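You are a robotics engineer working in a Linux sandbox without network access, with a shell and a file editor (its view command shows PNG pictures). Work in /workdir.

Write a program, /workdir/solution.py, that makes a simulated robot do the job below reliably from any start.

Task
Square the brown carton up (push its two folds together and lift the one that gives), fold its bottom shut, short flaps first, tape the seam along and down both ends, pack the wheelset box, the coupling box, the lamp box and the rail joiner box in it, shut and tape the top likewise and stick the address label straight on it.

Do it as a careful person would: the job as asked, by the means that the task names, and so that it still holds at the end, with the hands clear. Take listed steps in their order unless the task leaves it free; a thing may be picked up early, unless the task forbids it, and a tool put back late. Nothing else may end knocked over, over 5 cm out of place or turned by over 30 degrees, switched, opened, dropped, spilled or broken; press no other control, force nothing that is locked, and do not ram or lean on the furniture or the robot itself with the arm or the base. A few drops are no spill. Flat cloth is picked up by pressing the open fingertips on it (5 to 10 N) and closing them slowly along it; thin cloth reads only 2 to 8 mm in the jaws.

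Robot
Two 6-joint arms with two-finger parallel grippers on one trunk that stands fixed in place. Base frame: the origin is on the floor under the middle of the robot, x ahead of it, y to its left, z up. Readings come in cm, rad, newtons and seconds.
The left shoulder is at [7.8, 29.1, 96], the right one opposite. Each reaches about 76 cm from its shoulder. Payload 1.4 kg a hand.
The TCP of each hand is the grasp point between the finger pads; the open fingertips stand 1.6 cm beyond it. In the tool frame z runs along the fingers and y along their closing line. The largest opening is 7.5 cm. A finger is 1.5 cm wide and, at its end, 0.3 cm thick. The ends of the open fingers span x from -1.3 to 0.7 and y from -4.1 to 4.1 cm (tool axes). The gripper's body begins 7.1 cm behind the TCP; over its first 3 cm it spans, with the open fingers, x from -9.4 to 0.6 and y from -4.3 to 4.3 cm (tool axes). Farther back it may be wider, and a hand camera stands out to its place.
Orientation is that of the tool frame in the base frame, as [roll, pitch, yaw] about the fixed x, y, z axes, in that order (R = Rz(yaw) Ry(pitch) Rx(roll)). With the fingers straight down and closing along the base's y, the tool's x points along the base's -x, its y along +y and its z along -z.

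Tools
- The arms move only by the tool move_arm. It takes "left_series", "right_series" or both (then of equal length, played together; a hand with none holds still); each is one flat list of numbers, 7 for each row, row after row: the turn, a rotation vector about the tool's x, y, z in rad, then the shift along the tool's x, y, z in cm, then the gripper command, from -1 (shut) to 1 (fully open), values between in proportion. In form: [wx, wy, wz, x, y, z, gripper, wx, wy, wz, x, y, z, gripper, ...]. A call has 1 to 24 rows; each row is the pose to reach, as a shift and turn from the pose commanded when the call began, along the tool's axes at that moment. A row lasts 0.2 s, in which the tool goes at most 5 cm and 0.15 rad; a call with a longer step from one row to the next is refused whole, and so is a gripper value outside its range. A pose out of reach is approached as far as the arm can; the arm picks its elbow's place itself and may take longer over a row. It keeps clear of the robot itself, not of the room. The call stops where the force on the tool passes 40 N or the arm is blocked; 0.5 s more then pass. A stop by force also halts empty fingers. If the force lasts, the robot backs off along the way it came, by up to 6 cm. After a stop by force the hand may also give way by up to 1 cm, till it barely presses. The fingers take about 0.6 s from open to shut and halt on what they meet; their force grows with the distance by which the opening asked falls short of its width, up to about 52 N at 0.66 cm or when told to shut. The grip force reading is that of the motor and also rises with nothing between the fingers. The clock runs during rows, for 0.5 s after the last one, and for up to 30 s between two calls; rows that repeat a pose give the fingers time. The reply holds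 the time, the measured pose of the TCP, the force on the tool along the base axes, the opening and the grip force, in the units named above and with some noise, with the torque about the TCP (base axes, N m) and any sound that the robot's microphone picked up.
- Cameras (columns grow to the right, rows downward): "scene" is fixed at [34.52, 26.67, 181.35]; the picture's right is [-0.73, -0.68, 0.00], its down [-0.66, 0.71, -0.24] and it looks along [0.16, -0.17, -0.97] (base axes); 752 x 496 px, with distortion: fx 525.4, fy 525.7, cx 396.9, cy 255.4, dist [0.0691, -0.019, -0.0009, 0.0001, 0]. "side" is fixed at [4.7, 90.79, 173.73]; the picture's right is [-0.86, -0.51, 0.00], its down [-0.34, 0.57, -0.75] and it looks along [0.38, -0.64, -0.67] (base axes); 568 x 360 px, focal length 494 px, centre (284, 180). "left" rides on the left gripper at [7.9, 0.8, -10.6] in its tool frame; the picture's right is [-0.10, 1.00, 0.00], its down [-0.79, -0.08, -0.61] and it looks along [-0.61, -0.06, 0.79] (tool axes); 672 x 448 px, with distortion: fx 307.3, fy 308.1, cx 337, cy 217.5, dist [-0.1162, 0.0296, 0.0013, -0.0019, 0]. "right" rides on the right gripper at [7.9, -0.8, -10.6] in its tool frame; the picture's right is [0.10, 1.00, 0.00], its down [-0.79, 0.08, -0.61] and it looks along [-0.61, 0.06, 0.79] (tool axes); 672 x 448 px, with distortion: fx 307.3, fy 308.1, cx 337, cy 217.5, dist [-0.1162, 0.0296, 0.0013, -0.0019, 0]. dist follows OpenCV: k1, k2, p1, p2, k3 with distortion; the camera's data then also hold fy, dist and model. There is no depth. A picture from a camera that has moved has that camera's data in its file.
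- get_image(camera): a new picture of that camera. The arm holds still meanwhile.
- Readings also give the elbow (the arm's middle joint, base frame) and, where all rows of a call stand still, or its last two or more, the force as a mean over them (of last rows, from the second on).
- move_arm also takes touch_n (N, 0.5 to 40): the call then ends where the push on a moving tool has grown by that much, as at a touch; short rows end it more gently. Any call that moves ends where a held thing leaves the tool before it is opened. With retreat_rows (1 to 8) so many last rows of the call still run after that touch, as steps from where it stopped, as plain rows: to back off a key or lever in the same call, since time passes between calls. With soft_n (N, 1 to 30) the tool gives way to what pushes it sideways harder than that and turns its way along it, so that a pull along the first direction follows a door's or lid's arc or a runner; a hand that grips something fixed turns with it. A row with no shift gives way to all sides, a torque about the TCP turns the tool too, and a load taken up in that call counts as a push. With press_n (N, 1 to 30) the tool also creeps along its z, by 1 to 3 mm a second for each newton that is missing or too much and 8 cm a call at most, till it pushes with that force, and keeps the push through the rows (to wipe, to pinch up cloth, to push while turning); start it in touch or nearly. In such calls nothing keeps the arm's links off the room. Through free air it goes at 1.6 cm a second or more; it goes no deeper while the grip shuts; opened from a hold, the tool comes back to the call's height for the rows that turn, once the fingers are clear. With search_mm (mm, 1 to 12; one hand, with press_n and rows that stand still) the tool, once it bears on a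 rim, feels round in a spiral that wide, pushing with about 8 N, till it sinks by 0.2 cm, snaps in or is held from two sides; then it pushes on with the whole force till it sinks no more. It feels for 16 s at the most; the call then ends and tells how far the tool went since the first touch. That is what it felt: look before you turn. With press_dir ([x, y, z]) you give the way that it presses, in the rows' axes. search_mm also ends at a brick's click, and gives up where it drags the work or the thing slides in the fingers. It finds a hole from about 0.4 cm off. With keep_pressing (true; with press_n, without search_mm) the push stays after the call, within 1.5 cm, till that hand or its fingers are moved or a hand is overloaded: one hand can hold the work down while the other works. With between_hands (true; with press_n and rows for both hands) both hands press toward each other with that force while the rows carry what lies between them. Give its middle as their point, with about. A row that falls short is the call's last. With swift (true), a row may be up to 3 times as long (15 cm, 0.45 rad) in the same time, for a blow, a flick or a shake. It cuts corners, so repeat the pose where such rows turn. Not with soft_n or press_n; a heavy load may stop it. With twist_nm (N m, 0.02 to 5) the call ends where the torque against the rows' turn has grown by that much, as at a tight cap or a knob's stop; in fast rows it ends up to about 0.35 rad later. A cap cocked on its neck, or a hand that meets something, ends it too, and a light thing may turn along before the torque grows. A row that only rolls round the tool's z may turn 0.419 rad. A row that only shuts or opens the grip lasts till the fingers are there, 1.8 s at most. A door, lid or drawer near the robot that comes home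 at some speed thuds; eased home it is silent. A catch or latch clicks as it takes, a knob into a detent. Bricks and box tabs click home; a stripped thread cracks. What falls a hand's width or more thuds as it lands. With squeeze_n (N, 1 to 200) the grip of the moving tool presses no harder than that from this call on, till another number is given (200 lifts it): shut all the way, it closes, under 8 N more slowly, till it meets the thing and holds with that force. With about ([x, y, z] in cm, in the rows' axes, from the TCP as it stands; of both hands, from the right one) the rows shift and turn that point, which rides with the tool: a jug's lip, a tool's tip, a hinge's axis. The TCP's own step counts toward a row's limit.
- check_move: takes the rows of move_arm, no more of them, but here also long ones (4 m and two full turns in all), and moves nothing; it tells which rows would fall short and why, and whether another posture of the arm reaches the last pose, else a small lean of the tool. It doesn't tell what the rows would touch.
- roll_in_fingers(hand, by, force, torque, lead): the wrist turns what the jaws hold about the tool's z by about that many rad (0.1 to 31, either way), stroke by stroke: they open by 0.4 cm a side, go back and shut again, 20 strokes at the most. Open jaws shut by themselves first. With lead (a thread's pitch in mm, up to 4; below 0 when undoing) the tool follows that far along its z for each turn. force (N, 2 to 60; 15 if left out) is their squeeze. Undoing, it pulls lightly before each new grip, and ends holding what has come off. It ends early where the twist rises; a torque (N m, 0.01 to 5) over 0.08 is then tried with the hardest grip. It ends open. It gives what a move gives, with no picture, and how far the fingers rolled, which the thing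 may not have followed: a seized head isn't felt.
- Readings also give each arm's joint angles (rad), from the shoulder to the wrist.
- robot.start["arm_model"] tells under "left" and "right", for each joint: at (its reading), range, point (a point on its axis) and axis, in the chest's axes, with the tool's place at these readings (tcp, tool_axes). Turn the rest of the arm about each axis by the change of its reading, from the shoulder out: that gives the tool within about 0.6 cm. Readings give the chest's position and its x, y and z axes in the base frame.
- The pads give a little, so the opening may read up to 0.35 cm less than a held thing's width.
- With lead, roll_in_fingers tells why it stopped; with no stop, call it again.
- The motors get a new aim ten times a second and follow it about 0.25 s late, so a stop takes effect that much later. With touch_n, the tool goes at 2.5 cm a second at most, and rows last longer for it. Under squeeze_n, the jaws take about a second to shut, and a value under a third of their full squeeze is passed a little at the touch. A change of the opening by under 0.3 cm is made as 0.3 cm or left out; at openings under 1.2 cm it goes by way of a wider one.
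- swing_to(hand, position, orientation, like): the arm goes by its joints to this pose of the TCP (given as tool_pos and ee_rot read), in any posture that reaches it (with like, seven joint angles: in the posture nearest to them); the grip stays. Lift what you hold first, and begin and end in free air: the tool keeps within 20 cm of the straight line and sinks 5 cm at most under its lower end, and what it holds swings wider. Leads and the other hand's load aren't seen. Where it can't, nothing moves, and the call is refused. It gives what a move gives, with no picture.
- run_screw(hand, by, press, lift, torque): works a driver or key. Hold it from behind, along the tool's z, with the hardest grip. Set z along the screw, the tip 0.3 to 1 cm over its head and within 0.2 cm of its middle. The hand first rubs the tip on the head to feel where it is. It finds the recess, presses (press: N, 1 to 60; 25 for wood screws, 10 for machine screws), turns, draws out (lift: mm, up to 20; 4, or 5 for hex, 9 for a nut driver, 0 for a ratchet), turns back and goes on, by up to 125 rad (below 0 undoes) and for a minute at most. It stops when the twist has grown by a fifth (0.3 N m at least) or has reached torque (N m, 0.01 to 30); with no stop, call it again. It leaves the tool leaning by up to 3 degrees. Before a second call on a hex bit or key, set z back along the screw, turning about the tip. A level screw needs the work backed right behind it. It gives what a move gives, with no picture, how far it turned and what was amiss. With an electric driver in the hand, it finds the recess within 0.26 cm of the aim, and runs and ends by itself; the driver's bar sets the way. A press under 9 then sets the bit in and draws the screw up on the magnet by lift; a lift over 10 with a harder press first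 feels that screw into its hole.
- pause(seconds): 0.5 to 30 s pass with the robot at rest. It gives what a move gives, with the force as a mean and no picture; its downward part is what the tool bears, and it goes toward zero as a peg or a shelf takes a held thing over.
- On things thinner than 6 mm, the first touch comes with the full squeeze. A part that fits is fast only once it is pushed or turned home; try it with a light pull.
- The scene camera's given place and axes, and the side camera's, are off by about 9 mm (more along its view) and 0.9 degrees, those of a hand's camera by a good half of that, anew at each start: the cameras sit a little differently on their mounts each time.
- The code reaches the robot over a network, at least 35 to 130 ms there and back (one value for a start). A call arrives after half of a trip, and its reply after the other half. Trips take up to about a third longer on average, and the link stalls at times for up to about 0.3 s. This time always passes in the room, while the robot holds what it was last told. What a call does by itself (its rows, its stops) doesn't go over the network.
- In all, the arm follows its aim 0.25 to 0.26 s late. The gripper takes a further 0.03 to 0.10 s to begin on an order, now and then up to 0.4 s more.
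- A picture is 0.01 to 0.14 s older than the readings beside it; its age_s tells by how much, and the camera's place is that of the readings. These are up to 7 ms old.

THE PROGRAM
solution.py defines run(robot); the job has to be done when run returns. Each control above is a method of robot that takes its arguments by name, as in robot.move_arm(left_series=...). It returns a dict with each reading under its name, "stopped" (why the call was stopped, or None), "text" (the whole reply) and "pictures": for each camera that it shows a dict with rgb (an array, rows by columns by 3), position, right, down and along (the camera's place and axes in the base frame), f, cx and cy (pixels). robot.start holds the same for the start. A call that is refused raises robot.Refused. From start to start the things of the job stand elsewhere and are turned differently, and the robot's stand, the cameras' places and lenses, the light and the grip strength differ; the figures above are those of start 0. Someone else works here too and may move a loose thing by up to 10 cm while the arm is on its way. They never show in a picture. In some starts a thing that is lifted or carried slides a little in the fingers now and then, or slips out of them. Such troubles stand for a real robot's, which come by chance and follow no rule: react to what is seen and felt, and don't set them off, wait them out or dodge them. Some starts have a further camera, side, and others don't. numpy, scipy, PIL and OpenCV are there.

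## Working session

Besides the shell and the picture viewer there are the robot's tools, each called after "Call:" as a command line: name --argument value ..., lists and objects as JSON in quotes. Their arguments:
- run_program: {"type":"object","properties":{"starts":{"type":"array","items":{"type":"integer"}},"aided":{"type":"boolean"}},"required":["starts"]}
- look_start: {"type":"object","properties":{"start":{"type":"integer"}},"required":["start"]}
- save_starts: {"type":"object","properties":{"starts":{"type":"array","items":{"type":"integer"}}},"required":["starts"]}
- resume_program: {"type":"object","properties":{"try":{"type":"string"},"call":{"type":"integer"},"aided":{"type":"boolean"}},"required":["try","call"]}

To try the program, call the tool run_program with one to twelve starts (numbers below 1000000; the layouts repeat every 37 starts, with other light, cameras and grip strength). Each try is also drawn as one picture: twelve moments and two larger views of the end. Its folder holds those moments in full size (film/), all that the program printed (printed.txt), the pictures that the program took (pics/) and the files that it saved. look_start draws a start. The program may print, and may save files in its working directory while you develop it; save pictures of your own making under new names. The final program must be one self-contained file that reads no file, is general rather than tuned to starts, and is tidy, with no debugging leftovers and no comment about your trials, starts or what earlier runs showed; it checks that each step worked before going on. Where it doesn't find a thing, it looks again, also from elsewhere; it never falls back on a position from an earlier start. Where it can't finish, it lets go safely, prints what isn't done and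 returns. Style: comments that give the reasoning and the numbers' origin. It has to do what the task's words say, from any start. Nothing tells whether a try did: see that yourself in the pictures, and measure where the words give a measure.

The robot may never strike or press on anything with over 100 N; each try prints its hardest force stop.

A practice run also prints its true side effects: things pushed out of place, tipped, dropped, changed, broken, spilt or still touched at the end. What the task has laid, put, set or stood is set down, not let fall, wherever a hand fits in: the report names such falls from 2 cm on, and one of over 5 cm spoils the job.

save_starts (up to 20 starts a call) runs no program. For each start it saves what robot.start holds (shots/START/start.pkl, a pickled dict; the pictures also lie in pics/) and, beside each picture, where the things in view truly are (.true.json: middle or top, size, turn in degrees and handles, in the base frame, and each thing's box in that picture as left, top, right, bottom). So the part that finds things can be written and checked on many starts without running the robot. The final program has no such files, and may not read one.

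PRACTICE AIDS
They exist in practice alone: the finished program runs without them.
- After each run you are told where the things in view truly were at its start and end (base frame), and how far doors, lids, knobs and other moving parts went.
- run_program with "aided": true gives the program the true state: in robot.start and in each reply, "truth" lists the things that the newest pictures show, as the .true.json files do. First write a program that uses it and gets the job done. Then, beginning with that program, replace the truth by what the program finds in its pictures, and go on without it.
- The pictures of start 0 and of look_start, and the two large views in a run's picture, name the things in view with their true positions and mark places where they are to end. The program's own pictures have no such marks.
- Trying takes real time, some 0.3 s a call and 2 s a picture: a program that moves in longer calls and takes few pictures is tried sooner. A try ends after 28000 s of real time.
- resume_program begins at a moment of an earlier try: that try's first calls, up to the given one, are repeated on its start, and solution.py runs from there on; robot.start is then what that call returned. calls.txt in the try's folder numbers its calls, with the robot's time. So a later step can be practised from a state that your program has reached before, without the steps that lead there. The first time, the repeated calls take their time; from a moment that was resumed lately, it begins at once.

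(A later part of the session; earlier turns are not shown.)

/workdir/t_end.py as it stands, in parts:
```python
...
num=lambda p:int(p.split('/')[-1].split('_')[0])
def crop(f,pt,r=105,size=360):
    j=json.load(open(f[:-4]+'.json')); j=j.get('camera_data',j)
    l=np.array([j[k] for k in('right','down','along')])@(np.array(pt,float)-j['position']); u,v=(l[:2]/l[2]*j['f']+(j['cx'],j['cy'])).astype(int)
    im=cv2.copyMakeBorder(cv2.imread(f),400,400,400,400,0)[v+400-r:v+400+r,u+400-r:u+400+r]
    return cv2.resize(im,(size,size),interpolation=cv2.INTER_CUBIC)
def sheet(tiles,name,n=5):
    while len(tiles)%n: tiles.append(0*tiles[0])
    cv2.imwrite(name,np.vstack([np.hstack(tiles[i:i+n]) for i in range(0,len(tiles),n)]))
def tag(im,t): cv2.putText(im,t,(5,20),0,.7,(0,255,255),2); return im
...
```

```bash
cd /workdir && cat src/f_job.py | sed -n 420,760p
```

```text
            self.hold_gun(WORKING_GRIP._replace(p=WORKING_GRIP.p - (along, 0, across)))
        if score < 0.28 or abs(along) > 2 or abs(across) > 0.6:
            raise Snag("the gun has slid in the fingers")
        self.left.work_with(self.gun_grip.inverse().at(ROLLER))

    def gun_rests(self):
        """Poses in which the gun may be let go, the park first, and how much speaks against
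        each. Rolled by up to 55 degrees it drops onto its plate, its middle by 2.5 cm. One
        that is upside down has to be stood on edge first."""
        park = self.gun_park
        poses = [(park.p, park.R, -20)]
        for roll, pitch, x, y, yaw in product((0, 25, 45, 55, -25, -45, 85, 100, -85), (0, 15, 35), (11, 16, 21),
                                              (-4, 3, 10), range(-180, 180, 20)):
            R = rz(park.yaw + yaw) @ ry(pitch) @ rx(roll)
            poses.append((vec(self.front + x, park.p[1] + y, 0) - R @ GUN_MIDDLE, R,
                          100 * (abs(roll) > 60) + abs(yaw) / 15))
        p, R, faults = map(np.array, zip(*poses))
        rests = on_bench(Pose(p, R))
        corners = rests.at(GUN_CORNERS)
        free = ((corners[..., 0].min(1) > self.front + 2)
                & (distances(corners, self.rig.blocks(("bench", "gun"))).min((1, 2)) > 5))
        free[0] = True
        # Pointing down, the fingers reach 44 cm.
        faults += np.maximum(length((rests.at(HANDLE) - self.left.arm.turret)[:, :2]) - 44, 0)
        return rests.pick(free), (faults + 8 * (rests.at(GUN_MIDDLE)[:, 2] - BENCH))[free]

    def rests_in_reach(self, grip, joints, rests, faults):
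        """Adds to the faults how tight each rest is for the arm in this grip, and how far
        the arm has to swing from these joint angles."""
        tool = rests.then(grip)
        ease = np.min([self.left.eases(Goal(tool.p + way, tool.R, gap=WIDE), self.rig.blocks(["gun"]))
                       for way in (NOTHING, 4 * Z - 4 * tool.R[..., 2])], 0)
        swing = np.abs(self.left.joints_for(tool)[0] - joints) @ LEVERS
        return faults + np.interp(ease, (0, 0.1, 0.3, 1), (1000, 20, 4, 0)) + 0.15 * swing

    def lay_gun_down(self):
        """At the best rest that there is a way to, or else right where it is."""
        rig, hand = self.rig, self.left
        hand.work_with(NOTHING)
        rests, faults = self.gun_rests()
        faults = self.rests_in_reach(self.gun_grip, hand.joints, rests, faults)
        rest = on_bench(Pose(hand.tip, hand.R).then(self.gun_grip.inverse()))
        for best in np.argsort(faults)[:min((faults < 500).sum(), 12):3]:
            p, R = rests.pick(best).then(self.gun_grip)
            if rig.try_travel({hand: Goal(p + 5 * Z, R)}):
                rest = rests.pick(best)
                break
        p, R = rest.then(self.gun_grip)
        rig.go(hand, Goal(p + 0.5 * Z, R), step=0.8)
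        hand.let_go()
        rig.obstacles["gun"] = gun_blocks(rest)
        rig.go(hand, Goal(p, R))
        self.let_gun_go()
        if length(rest.p - self.gun_park.p) < 0.1:
            self.note_gun(self.gun_park)

    def fetch_gun(self):
        """Brings a gun that has fallen or been moved back to its park. Each round gets it
        nearer, or nearer to lying right side up."""
        shoved_from = NOTHING
        for _ in range(8):
            views = []
            for goal in SCANNING:
                self.rig.travel({self.left: goal})
                views.append(self.look("left"))
            views.append(self.look())
            for view in views:
                view.covers += self.rig.obstacles.get("carton", [])
            gun, evidence = find_gun(views)
            if evidence < GUN_EVIDENCE:
                raise Snag("the gun is not to be found")
            place = Place(vec(*gun.p[:2], BENCH), bearing(gun.R[:, 0]))
            if gun.R[2, 2] > cos(15) and not place.differs(self.gun_park, 2, 8):
                return self.note_gun(place)
            self.rig.obstacles["gun"] = gun_blocks(gun)
            fault, grip, skew = self.best_gun_grip(gun)
            shove = self.drag_gun if abs(gun.R[2, 2]) > cos(50) else self.topple_gun
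            if fault > (75 if length(gun.p - shoved_from) > 3 else 500) and shove(gun):
                shoved_from = gun.p
            elif fault < 500:
                self.carry_gun(gun, grip, skew)
            else:
                break
        raise Snag("the gun can't be got back to its place")

    def best_gun_grip(self, gun):
        """The grip that allows the best rest, what speaks against it, and how far the fingers
        are turned from it. They may come 20 degrees askew: they turn the gun as they shut."""
        rig, hand = self.rig, self.left
        grips, (rests, faults) = gun_grips(), self.gun_rests()
        tools, options = gun.then(grips), [(np.inf, None, None)]
        for skew in [NOTHING] + [np.radians(angle) * axis for angle in (20, -20) for axis in (gun.R[:, 0], Z)]:
            R = turn(skew) @ tools.R
            ease = np.min([hand.eases(Goal(tools.p - back * R[..., 2], R, gap=WIDE), rig.blocks(["card"]))
                           for back in (0, 2, 4, 7)], 0)
            joints, room = hand.joints_for(Goal(tools.p + 4 * Z, R))
            # The farther a grip is from the centre of mass, the sooner the gun droops in it.
            options += [(30 * length(skew) + 25 * (1 - ease[k]) + length(grips.p[k] - GUN_MIDDLE)
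                         + self.rests_in_reach(grips.pick(k), joints[k], rests, faults).min(), grips.pick(k), turn(skew))
                        for k in np.flatnonzero((ease > 0.15) & (room > 0.03))]
        return min(options, key=lambda option: option[0])

    def carry_gun(self, gun, grip, skew):
        rig, hand = self.rig, self.left
        p, R = gun.then(grip)
        far, *near = [Goal(p - back * skew @ R[:, 2], skew @ R, gap=WIDE) for back in (7, 4, 0)]
        rig.travel({hand: far})
        rig.go(hand, *near, step=1)
        rig.grip(hand, 0, squeeze_n=200)
        if hand.width < 1.5:
            return self.let_gun_go()
        self.hold_gun(grip)
        rig.shift(hand, NOTHING, 4 * Z, step=1)
        self.lay_gun_down()

    def reach_out(self, points, gap):
        """Goals that take the left fingertips through the points, slanted outward as far as
        the reach demands, or None."""
        def goals(style):
            axes = [aim(bearing(point - self.left.arm.turret) + style[0], style[1]) for point in points]
            return [Goal(point - 0.7 * R[:, 0], R, gap=gap) for point, R in zip(points, axes)]

        best = goals(self.rig.choose(self.left, product((0, -15, -30), (30, 40, 50, 58)), goals, ("gun", "card")))
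        return best if self.rig.ease(self.left, best, ("gun", "card")) > -0.5 else None

    def topple_gun(self, gun):
        """Tips a gun that stands on edge onto its plate. Gives whether that can be done."""
        rim, side = gun.at(HUB) + (ROLL_RADIUS - 1.5) * Z, gun.R[:, 2] * (1, 1, 0)
        goals = self.reach_out([rim + 7 * side + 6 * Z, rim + 7 * side, rim - 5 * side, rim + 6 * Z], 0)
        if goals:
            self.rig.travel({self.left: goals[0]})
            self.rig.go(self.left, *goals[1:], step=0.8)
        return bool(goals)

    def drag_gun(self, gun):
        """Draws a lying gun past the carton and nearer, with the fingertips bearing on its
        roll; they shut on the knob there, if it is uppermost. Gives whether that can be done."""
        rig, hand = self.rig, self.left
        top = gun.at(HUB) + 2.7 * Z
        clear = self.gun_park.p[1] - 15 - gun.at(GUN_CORNERS)[:, 1].min()
        end = vec(self.front + 9, top[1] + clear, top[2])
        goals = length(end - top) > 6 and self.reach_out(
            [top + 4 * Z, top, top + (-4, max(clear, 0), 0), end, end + 5 * Z], 5.5)
        if goals:
            rig.travel({hand: goals[0]})
            lower = rig.feel({hand: goals[1]._replace(push=-10 * Z)}) * Z
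            rig.grip(hand, 0, squeeze_n=200)
            rig.obstacles["gun"] = gun_blocks(gun._replace(p=gun.p + end - top))
            rig.go(hand, *[Goal(goal.p - lower, goal.R, -10 * Z) for goal in goals[2:4]], step=1)
            rig.go(hand, goals[3]._replace(p=goals[3].p - lower), goals[4])
        return bool(goals)

    # -- Squaring -------------------------------------------------------------------------

    def lying_spot(self):
        """Where the hands get at the short flaps of the lying carton with their cameras
        between trunk and bench: far out, but short of the card, 35 cm behind the front."""
        return Place(vec(min(51.5, self.front + 20.5), np.clip(self.board_edge + 29, 20, 27), BENCH), -6)

    def flat_spot(self):
        """The right fingertip needs 4 cm between its fold and the board. If that puts the
        carton far to the left, it has to lie nearer for the right arm to reach."""
        x, y, _ = self.lying_spot().p
        more = max(self.board_edge + 29 - y, 0)
        return Place(vec(min(x, 51.5 - more), y + more, BENCH), min(more, 5) - 6)

    def drag_flat(self, target):
        """Slides the flat carton with a fingertip on each of its upper walls."""
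        def tip(style, place, height, force=0):
            x, y, azimuth, tilt = style
            R = aim(azimuth, tilt)
            return Goal(place.at(x, y, height) - 0.6 * R[:, 0], R, -force * Z, 0)

        styles = {hand: self.rig.choose(
            hand, [(x, y, azimuth, tilt) for tilt in (15, 30, 45) for x in (0, -4)],
            lambda style: [tip(style, place, height) for place in (self.places["flat carton"], target)
                           for height in (1, 5)], without=("flat carton",))
            for hand, y, azimuth in ((self.left, 5, -10), (self.right, -19, 40))}

        def tips(place, height, force=0):
            return {hand: tip(style, place, height, force) for hand, style in styles.items()}

        flat = self.reach_for("flat carton", partial(tips, height=5), "scene")
        stations = tips(flat, 1.3), tips(flat, 0.9, 6), tips(target, 0.9, 6), tips(target, 1.3), tips(target, 5)
        self.rig.move({hand: [goals[hand] for goals in stations] for hand in styles}, step=1)
        self.note("flat carton", target)
        self.search("flat carton")

    def square(self):
        if self.carton is None:
            self.open_flat()
        self.lean_over()
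        self.see_carton("shear")
        if abs(self.carton.shear) > 12:
            raise Snag("the carton doesn't stay square")

    def open_flat(self):
        """The right fingertip has to bear on its fold at the height of the crease, about a
        centimetre above where it bears on the bench; only then do the two layers part.
        Lower, the carton is lifted shut; higher, the fingertip slips over it."""
        height = 0.95
        for _ in range(8):
            if self.places["flat carton"].differs(self.flat_spot(), 2, 4):
                self.drag_flat(self.flat_spot())
            change = self.raise_wall(height)
            if not change:
                return
            height += change
            self.search("flat carton")
        raise Snag("the flat carton doesn't open")

    def raise_wall(self, height):
        """Pushes the folds together and lifts the right one till its wall is upright; the
        left fingertip stands on the bench as a stop. If the carton stays flat, it gives how
        much higher the next try should be."""
        rig, left, right = self.rig, self.left, self.right
        stop_pose = rz(15) @ ry(-12) @ aim(-90, 24, 90)
        low_pose = rz(-12) @ ry(-14) @ rx(30) @ aim(0, 0)
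        wall = 2 * HALF_X

        def beside(flat, up=2.2):
            return {left: Goal(flat.at(0.3, HALF_Y + 1.5, up), flat.R @ stop_pose, gap=0),
                    right: Goal(flat.at(0.3, -HALF_Y - wall - 1.5, up), flat.R @ low_pose, gap=0)}

        def squeeze(*stations):
            """Lifts and pushes; gives how far apart the folds then are."""
            rig.move({left: [Goal(stop, left.goal.R, -0.6 * force * along - 6 * Z) for _, force in stations],
                      right: [Goal(start + up * Z, flat.R @ low_pose, force * along) for up, force in stations]},
                     step=0.5)
            return length(right.tip - left.tip)

        def arc(angle, high_pose):
            # The creases push back with 8 N at first and 4 N at last. Only a harder push,
            # aimed toward the other fold, keeps the lower wall on the bench.
            push = rx(-0.7 * angle) @ Y * np.interp(angle, (35, 70), (12, 7))
            return Goal(start - 0.5 * Z + (along * (1 - cos(angle)) + Z * sin(angle)) * wall,
                        flat.R @ blend(low_pose, high_pose, (angle - 20) / 60), flat.R @ push)

        def let_go(change):
            rig.move({hand: [Goal(hand.tip - hand.goal.R[:, 2], hand.goal.R), goal]
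                      for hand, goal in beside(flat, 4).items()})
            return change

        flat = self.reach_for("flat carton", beside, "scene")
        along = flat.R @ Y
        rig.move({hand: [goal._replace(push=-4 * Z)] for hand, goal in beside(flat, 0.2).items()}, step=0.5)
        rig.go(left, Goal(left.tip, left.goal.R, -6 * Z))
        rig.settle(right, Goal(right.tip + height * Z, right.goal.R), within=0.07)
        rig.shift(right, 3.6 * along, step=0.5)
        stop, start = left.tip, right.tip
        flat_length = squeeze((1, 4), (2.5, 4))
        # The creases give at 10 to 16 N.
        if flat_length < 2 * HALF_Y + wall - 1.5 or squeeze((2.5, 10), (2.5, 19)) < flat_length - 2.5:
            return let_go(-0.2)
        squeeze((2.5, 12))
        high_pose = rig.choose(right, [rz(5) @ ry(-a) @ rx(b) @ aim(0, 0) for a, b in ((32, 32), (38, 37), (44, 42))],
                               lambda pose: [arc(a, pose) for a in (50, 90)], without=("flat carton",))
        rig.go(right, arc(20, high_pose), arc(35, high_pose), step=1)
        # With the wall raised by 35 degrees, the folds are 1.6 cm closer than when flat;
        # the harder push adds 0.5 cm to that in the readings.
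        closer = flat_length - length(right.tip - left.tip)
        if not 1.1 < closer < 3.5:
            rig.go(right, arc(15, high_pose), Goal(start, flat.R @ low_pose, along * 2), step=1)
            return let_go(0.16 if closer < 2 else -0.12)
        # The stop has to make way for the left wall. Friction on the bench takes over.
        bear = flat.R @ vec(0, 2, -11)
        rig.go(right, *[arc(a, high_pose) for a in range(45, 80, 10)], arc(82, high_pose)._replace(push=bear), step=1.2)
        rig.go(left, Goal(stop + 0.5 * Z + along, left.goal.R), Goal(stop + 3 * Z + 4 * along, left.goal.R))
        rig.go(right, arc(90, high_pose)._replace(push=bear), step=1.2)
        del rig.obstacles["flat carton"]
        self.note_carton(Carton(Place(start + along * (wall + HALF_Y + 0.3) - flat.R @ X * 0.3, flat.yaw), True, False))
        return 0

    def lean_over(self):
        """The creases spring back by about 50 degrees. So the carton is leant 45 degrees
        past square by a fingertip on its upper wall, and kept so while they creep."""
        rig, left, right = self.rig, self.left, self.right
        place, begin = self.carton.place, int(90 + self.carton.shear)
        pose = place.R @ ry(-25) @ aim(-90, 20, 90)
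        # The creases of the lower wall lie one card up, and the fingertip two more above that.
        pivot = vec(*place.at(0, -2 - HALF_X * sin(self.carton.shear), 0)[:2], BENCH + 2 * CARD)

        def on_top(angle, radius):
            return Goal(pivot + place.R @ vec(0, -cos(angle), sin(angle)) * radius, pose, gap=0)

        top = on_top(begin, 2 * HALF_X)
        rig.travel({left: top._replace(p=top.p + 3 * Z)})
        pivot += (0.3 - rig.feel({left: top._replace(p=top.p + 0.3 * Z, push=-5 * Z)})) * Z
        if length(right.tip - place.p) < 20:
            rig.shift(right, 1.5 * Z - place.R @ Y * 3)
        rig.go(left, *[on_top(a, 13.9) for a in range(begin, 125, 10)], on_top(130, 14.1), on_top(136, 14.1), step=1.2)
        rig.pause(10)
        rig.go(left, *[on_top(a, 14.3) for a in (130, 120, 110, 100, 88)], on_top(88, 18), step=1.2)
        self.note_carton(self.carton._replace(shear=0))

    # -- Turning --------------------------------------------------------------------------

    def tumble(self, grip, radius, after):
        """A quarter turn, near side up. The carton is pinched between two fingertips on its
        end walls, at grip (x and z), off its centre of mass toward the side that is to come
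        up. Lifted by radius, it swings round under its own weight; it is set down as after.
        """
        after = after.grounded()
        end = Place(after.place.at(grip[1], 0, -grip[0]), after.place.yaw)
        # Swinging, the far side reaches out by the radius, which must stay short of the card.
        # The hands sag by 0.4 cm, and the carton creeps down in the pinch by up to 1 cm.
        high = Place(vec(min(end.p[0] - 2, 61 - radius), end.p[1], BENCH + radius + 2.2), end.yaw)

        def path(place):
            start = Place(place.at(grip[0], 0, grip[1]), place.yaw)
            return [start, Place(start.p + (high.p - start.p) * (0.4, 0.15, 0.5), start.yaw), high,
                    Place(end.p + end.R @ vec(-1.5, 0, 1.2), end.yaw), Place(end.p + 0.1 * Z, end.yaw)]

        # 4 N hold the carton's 1 N with room to spare, and still let it swing.
        self.attitudes = [after, self.carton._replace(place=after.place).grounded()]
        self.carry(path, 4)
        self.note_carton(after)
        self.see_carton()
        if self.carton.lying != after.lying:
            raise Snag("the carton has swung back")

    def bring(self, spot, distance=3, angle=8):
        """Slides the carton to a spot, unless it is about there."""
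        target = self.carton._replace(place=spot).grounded()
        # The lying tube would buckle in a firm pinch halfway up its walls.
        lower, force = (4, 3) if target.lying else (0, 6)
        if self.carton.place.differs(target.place, distance, angle):
            self.carry(lambda start: [Place(p - lower * Z, yaw) for p, yaw in (start, target.place)], force)
            self.note_carton(target)
            self.see_carton(*() if target.foot_shut else ["shear"])

    def carry(self, path, force):
        """Pinches the end walls and takes the line between the fingertips along a path,
        which is a function of the carton's place."""
        rig = self.rig

        def touch(hand, style, axis, half, force=0):
            azimuth, tilt = style
            R = aim(axis.yaw / 2 - hand.side * azimuth, tilt, 90 * hand.side)
            # The corner on the camera's side is the one that touches.
            return Goal(axis.at(0, hand.side * half, 0) - 0.7 * R[:, 0], R, axis.R @ Y * -hand.side * force, 0)
```

```bash
cd /workdir && cat src/e_gun.py; cat runs/102_start1006/printed.txt; ls runs/102_start1006; cat t_end.py
```

```text
# ---------------------------------------------------------------------------------------
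# The tape gun. Its axes start on the bench under the middle of its handle as it lies on
# its side plate: x toward its nose, z toward the open side of the roll.
# ---------------------------------------------------------------------------------------

HANDLE = vec(0, 0, 2.9)         # its middle
HUB = vec(13, 2.45, 2.9)        # the middle of the roll
ROLLER = vec(23.5, -3.3, 3.15)  # the middle of the tape on the roller
ROLL_RADIUS, ROLLER_RADIUS = 5.5, 1.25
GUN_MIDDLE, GUN_WEIGHT = vec(11.5, 0, 2.4), 4.3   # its centre of mass, from the torque on the wrist
GUN_BALLS = np.array([(x, 0, 2.9, 2) for x in (-5, -1, 3)]
                     + [(13 + 4 * cos(a), 2.45 + 4 * sin(a), z, 1.6) for a in range(0, 360, 45) for z in (1.5, 4.3)]
                     + [(x, y, z, 1.4) for x, y in ((23.5, -3.3), (21, -1), (19, -2.5)) for z in (1.4, 4.4)])
GUN_CORNERS = np.array(list(product((-6.5, 6.5), (-1.1, 1.1), (1.2, 4.6)))
                       + [(x + radius * cos(a), y + radius * sin(a), z) for a in range(0, 360, 30) for z in (0, 5.5)
                          for (x, y, _), radius in ((HUB, ROLL_RADIUS), (ROLLER, ROLLER_RADIUS))])


class Pose(namedtuple("Pose", "p R")):
    """Origin and axes of a thing in any attitude; or of many, along the leading axes."""

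    def at(self, *points):
        """Where a point of the thing is, or a table of them."""
        points = np.squeeze(points)
        return points @ np.swapaxes(self.R, -1, -2) + (self.p if points.ndim == 1 else self.p[..., None, :])

    def then(self, inner):
        """The pose that inner is in this one's axes."""
        return Pose(self.p + (self.R @ inner.p[..., None])[..., 0], self.R @ inner.R)

    def inverse(self):
        back = np.swapaxes(self.R, -1, -2)
        return Pose(-(back @ self.p[..., None])[..., 0], back)

    def pick(self, which):
        return Pose(self.p[which], self.R[which])


def on_bench(gun):
    """The same poses, raised or lowered till the gun touches the bench."""
    return gun._replace(p=gun.p + (BENCH - gun.at(GUN_CORNERS)[..., 2].min(-1))[..., None] * Z)


def gun_blocks(gun):
    """Handle, plate, the roll as three blocks, and the nose."""
    parts = ((HANDLE, (13, 2.2, 3.4)), ((10, 1, 0.6), (10, 5.4, 1.2)), (HUB, (11, 4.6, 5.6)), (HUB, (4.6, 11, 5.6)),
             (HUB, (8.6, 8.6, 5.6)), ((21.3, -1.3, 2.9), (7, 6.6, 5.6)))
    return [Block(gun.at(middle), gun.R, vec(*size) / 2) for middle, size in parts]


def gun_grips():
    """The hand's poses in the gun's axes: from all round, across the handle either way, or
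    across the roll."""
    grips = []
    for middle, closing, depth in ((HANDLE + 3.5 * X, Y, 1.6), (HANDLE + 3.5 * X, Z, 1.3), (HANDLE, Y, 1.6),
                                   (HANDLE, Z, 1.3), (HUB, Z, -2.5)):
        for angle, y in product(np.radians(range(0, 360, 15)), (closing, -closing)):
            z = turn(closing * angle) @ X
            grips.append((middle + depth * z, np.column_stack([np.cross(y, z), y, z])))
    return Pose(*map(np.array, zip(*grips)))


def gun_shape():
    """The gun on its side."""
    shape = Shape()
    shape.cuboid(HANDLE, (13, 2.2, 3.4))
    shape.paint("red", np.linspace(-6, 6, 12), (-0.4, 0.4), 4.6)
    hub = HUB + 2.6 * Z
    shape.ring(hub, ROLL_RADIUS)
    shape.ring(hub, 3.8)
    shape.paint("red", hub[0] + vec(-2, 0, 2), hub[1] + vec(-2, 0, 2), hub[2])
    shape.ring(vec(*ROLLER[:2], 5.5), ROLLER_RADIUS)
    return shape


def gun_offset(view, gun):
    """For the camera of the hand that holds it: how far the gun is from this pose, in its
    axes, and the score. The rims of the roll lie right before that camera."""
    shape, view = Shape(), copy.copy(view)
    for radius in (3.65, 3.8, ROLL_RADIUS):   # a groove runs round the hub
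        shape.ring(HUB + 2.6 * Z, radius)
    view.eye, view.axes, view.covers = gun.inverse().at(view.eye), view.axes @ gun.R, []
    places = np.array(list(product(both_ways(3, 0.1), both_ways(0.5, 0.1), both_ways(1.8, 0.1), [0])))
    # In lots, to spare the memory; each is led by the same place, which decides what is in view.
    scores = np.concatenate([view.match(shape, np.vstack([places[0], lot]))[1:] for lot in np.array_split(places, 60)])
    return places[scores.argmax(), :3], scores.max()


def gun_skin():
    """Patches all round the gun, by colour: their middles, and normals as long as their areas."""
    spokes = [vec(cos(a), sin(a), 0) for a in range(0, 360, 24)]

    def on_faces(radius, area):   # the plate hides all but the top of the back one
        return [(HUB + radius * spoke + 2.5 * side, area * side) for spoke in spokes for side in (Z, -Z)
                if side[2] > 0 or radius * spoke[1] > 1.5]

    red = [(HANDLE + X * x + side * (half * normal + across), 1.6 * side * normal)
           for normal, half, acrosses in ((Y, 1.1, (-1.2 * Z, 0, 1.2 * Z)), (Z, 1.7, (-0.7 * Y, 0.7 * Y)))
           for across in acrosses for side in (-1, 1) for x in np.linspace(-6, 6, 9)]
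    red += [(HANDLE + (-6.5, y, z), -1.8 * X) for y in (-0.6, 0.6) for z in (-1, 1)]
    tape = [(HUB + ROLL_RADIUS * spoke + Z * z, 5 * spoke) for spoke in spokes for z in (-1.3, 1.6)]
    tape += [(vec(17.8 + 4.6 * share, 5.2 - 9 * share, z), side * vec(6, 3, 0))
             for share in (0.4, 0.65, 0.9) for z in (1.8, 4.4) for side in (-1, 1)]
    plate = [(vec(x, y, 0), -5 * Z) for x in np.arange(6, 21, 2.3) for y in (-1.3, 0.8, 2.9) if x + y < 18.5]
    return {"red": np.array(red + on_faces(1.8, 1.4) + on_faces(3.3, 1.6)),
            "tape": np.array(tape + on_faces(4.3, 1.5) + on_faces(5.1, 1.8)), "steel": np.array(plate)}


GUN_SKIN = gun_skin()


def gun_evidence(views, guns):
    """For each pose, the area (sq. cm) over which the views show the gun's colours, less
    that over which they don't. Only red is rare enough on the bench to count in full."""
    total = 0
    for (name, patches), weight in zip(GUN_SKIN.items(), (1, 0.5, 0.25)):
        points, normals = guns.at(patches[:, 0]), patches[:, 1] @ np.swapaxes(guns.R, -1, -2)
        for view in views:
            rays = view.eye - points
            facing = np.maximum((normals * rays).sum(-1), 0) / length(rays)
            total = total + weight * (sample(view.odds(name)[None], view.pixels(points), 0) * facing).sum(-1)
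    return total


def find_gun(views):
    """The gun in any attitude on the bench, and the evidence for it. Its handle is tried
    behind the red pixels, and the best of these poses climb by ever smaller random steps."""
    chance, leads = np.random.default_rng(0), []
    for view in views:
        rays = view.rays(np.argwhere(view.odds("red") > 0.2)[:, ::-1])
        spots = view.eye + rays * (BENCH + 3 - view.eye[2]) / rays[:, 2:]
        rays = rays[(rays[:, 2] < 0) & (np.abs(spots[:, :2] - (55, 35)) < (33, 50)).all(1)]
        for _ in range(10 if len(rays) else 0):
            guns = on_bench(Pose(np.zeros((2000, 3)), Rotation.from_quat(chance.normal(size=(2000, 4))).as_matrix()))
            handles, some = guns.at(HANDLE), chance.choice(rays, 2000)
            guns = guns._replace(p=guns.p - handles + view.eye + some * (handles[:, 2:] - view.eye[2]) / some[:, 2:])
            leads += [guns.pick(k) for k in np.argsort(gun_evidence(views, guns))[-3:]]
    if not leads:
        return None, 0
    guns, each = Pose(*map(np.array, zip(*leads))), np.arange(len(leads))
    for size in np.geomspace(1, 0.05, 24):
        steps = chance.normal(size=(len(leads), 30, 6)) * (2, 2, 2, 0.4, 0.2, 0.2) * size
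        steps[:, 0] = 0
        turns = turn(steps[..., 3:].reshape(-1, 3)).reshape(-1, 30, 3, 3)
        tries = on_bench(guns.pick((each, None)).then(Pose(steps[..., :3] + GUN_MIDDLE - turns @ GUN_MIDDLE, turns)))
        evidence = gun_evidence(views, tries)
        guns = tries.pick((each, evidence.argmax(1)))
    return guns.pick(evidence.max(1).argmax()), evidence.max()
Once more, since a move was stopped: stopped in row 10 (left hand): the held thing left the tool;.
Once more, since the gun can't be got back to its place.
Once more, since the gun can't be got back to its place.
Once more, since the gun can't be got back to its place.
The carton is packed, taped and labelled.
calls.txt
film
film.png
pics
printed.txt
solution.py
"montage of the last scene pictures, cropped round the carton"
import sys,glob,cv2,json,numpy as np
num=lambda p:int(p.split('/')[-1].split('_')[0])
def crop(f,pt,r=105,size=360):
    j=json.load(open(f[:-4]+'.json')); j=j.get('camera_data',j)
    l=np.array([j[k] for k in('right','down','along')])@(np.array(pt,float)-j['position']); u,v=(l[:2]/l[2]*j['f']+(j['cx'],j['cy'])).astype(int)
    im=cv2.copyMakeBorder(cv2.imread(f),400,400,400,400,0)[v+400-r:v+400+r,u+400-r:u+400+r]
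    return cv2.resize(im,(size,size),interpolation=cv2.INTER_CUBIC)
def sheet(tiles,name,n=5):
    while len(tiles)%n: tiles.append(0*tiles[0])
    cv2.imwrite(name,np.vstack([np.hstack(tiles[i:i+n]) for i in range(0,len(tiles),n)]))
def tag(im,t): cv2.putText(im,t,(5,20),0,.7,(0,255,255),2); return im
if __name__=='__main__':
    sheet([tag(crop(sorted(glob.glob(d+'/pics/*_scene.png'),key=num)[-1],(47,17,87)),d.split('start')[1]) for d in sorted(glob.glob('runs/'+sys.argv[1]+'_*'))],'v/end.png')
```

```bash
cd /workdir && cat > t_1006.py <<'EOF'
from t_end import *
d='runs/102_start1006'
fs=[f for f in sorted(glob.glob(d+'/pics/*_scene.png'),key=num) if 255<=num(f)<=740]
print([num(f) for f in fs])
sheet([tag(crop(f,(50,42,82),150,270),str(num(f))) for f in fs[:42]],'v/g.png',7)
EOF
python3 t_1006.py; sed -n 262,300p runs/102_start1006/calls.txt | cut -c1-170
```

```text
[269, 274, 289, 304, 319, 334, 348, 362, 376, 391, 396, 410, 424, 438, 452, 466, 480, 494, 509, 514, 528, 542, 556, 570, 584, 598, 612, 627, 632, 646, 660, 674, 688, 702, 716, 730, 732, 735]
262 617.5 s move_arm
263 618.3 s move_arm
264 619.9 s move_arm
265 621.0 s move_arm
266 624.0 s move_arm
267 624.0 s get_image
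268 626.6 s move_arm
269 626.7 s get_image
270 626.8 s get_image
271 644.3 s move_arm
272 646.5 s move_arm
273 648.0 s move_arm
274 649.8 s move_arm
275 651.6 s move_arm
276 653.3 s move_arm
277 654.1 s move_arm
278 655.9 s move_arm
279 657.0 s move_arm
280 660.8 s move_arm
281 660.8 s get_image
282 663.4 s move_arm
283 663.5 s get_image
284 663.5 s get_image
285 680.9 s move_arm
286 683.1 s move_arm
287 684.6 s move_arm
288 686.4 s move_arm
289 688.0 s move_arm
290 689.7 s move_arm
291 690.5 s move_arm
292 692.0 s move_arm
293 693.2 s move_arm
294 696.9 s move_arm
295 696.9 s get_image
296 699.5 s move_arm
297 699.6 s get_image
298 699.7 s get_image
299 716.0 s move_arm
300 718.0 s move_arm
```

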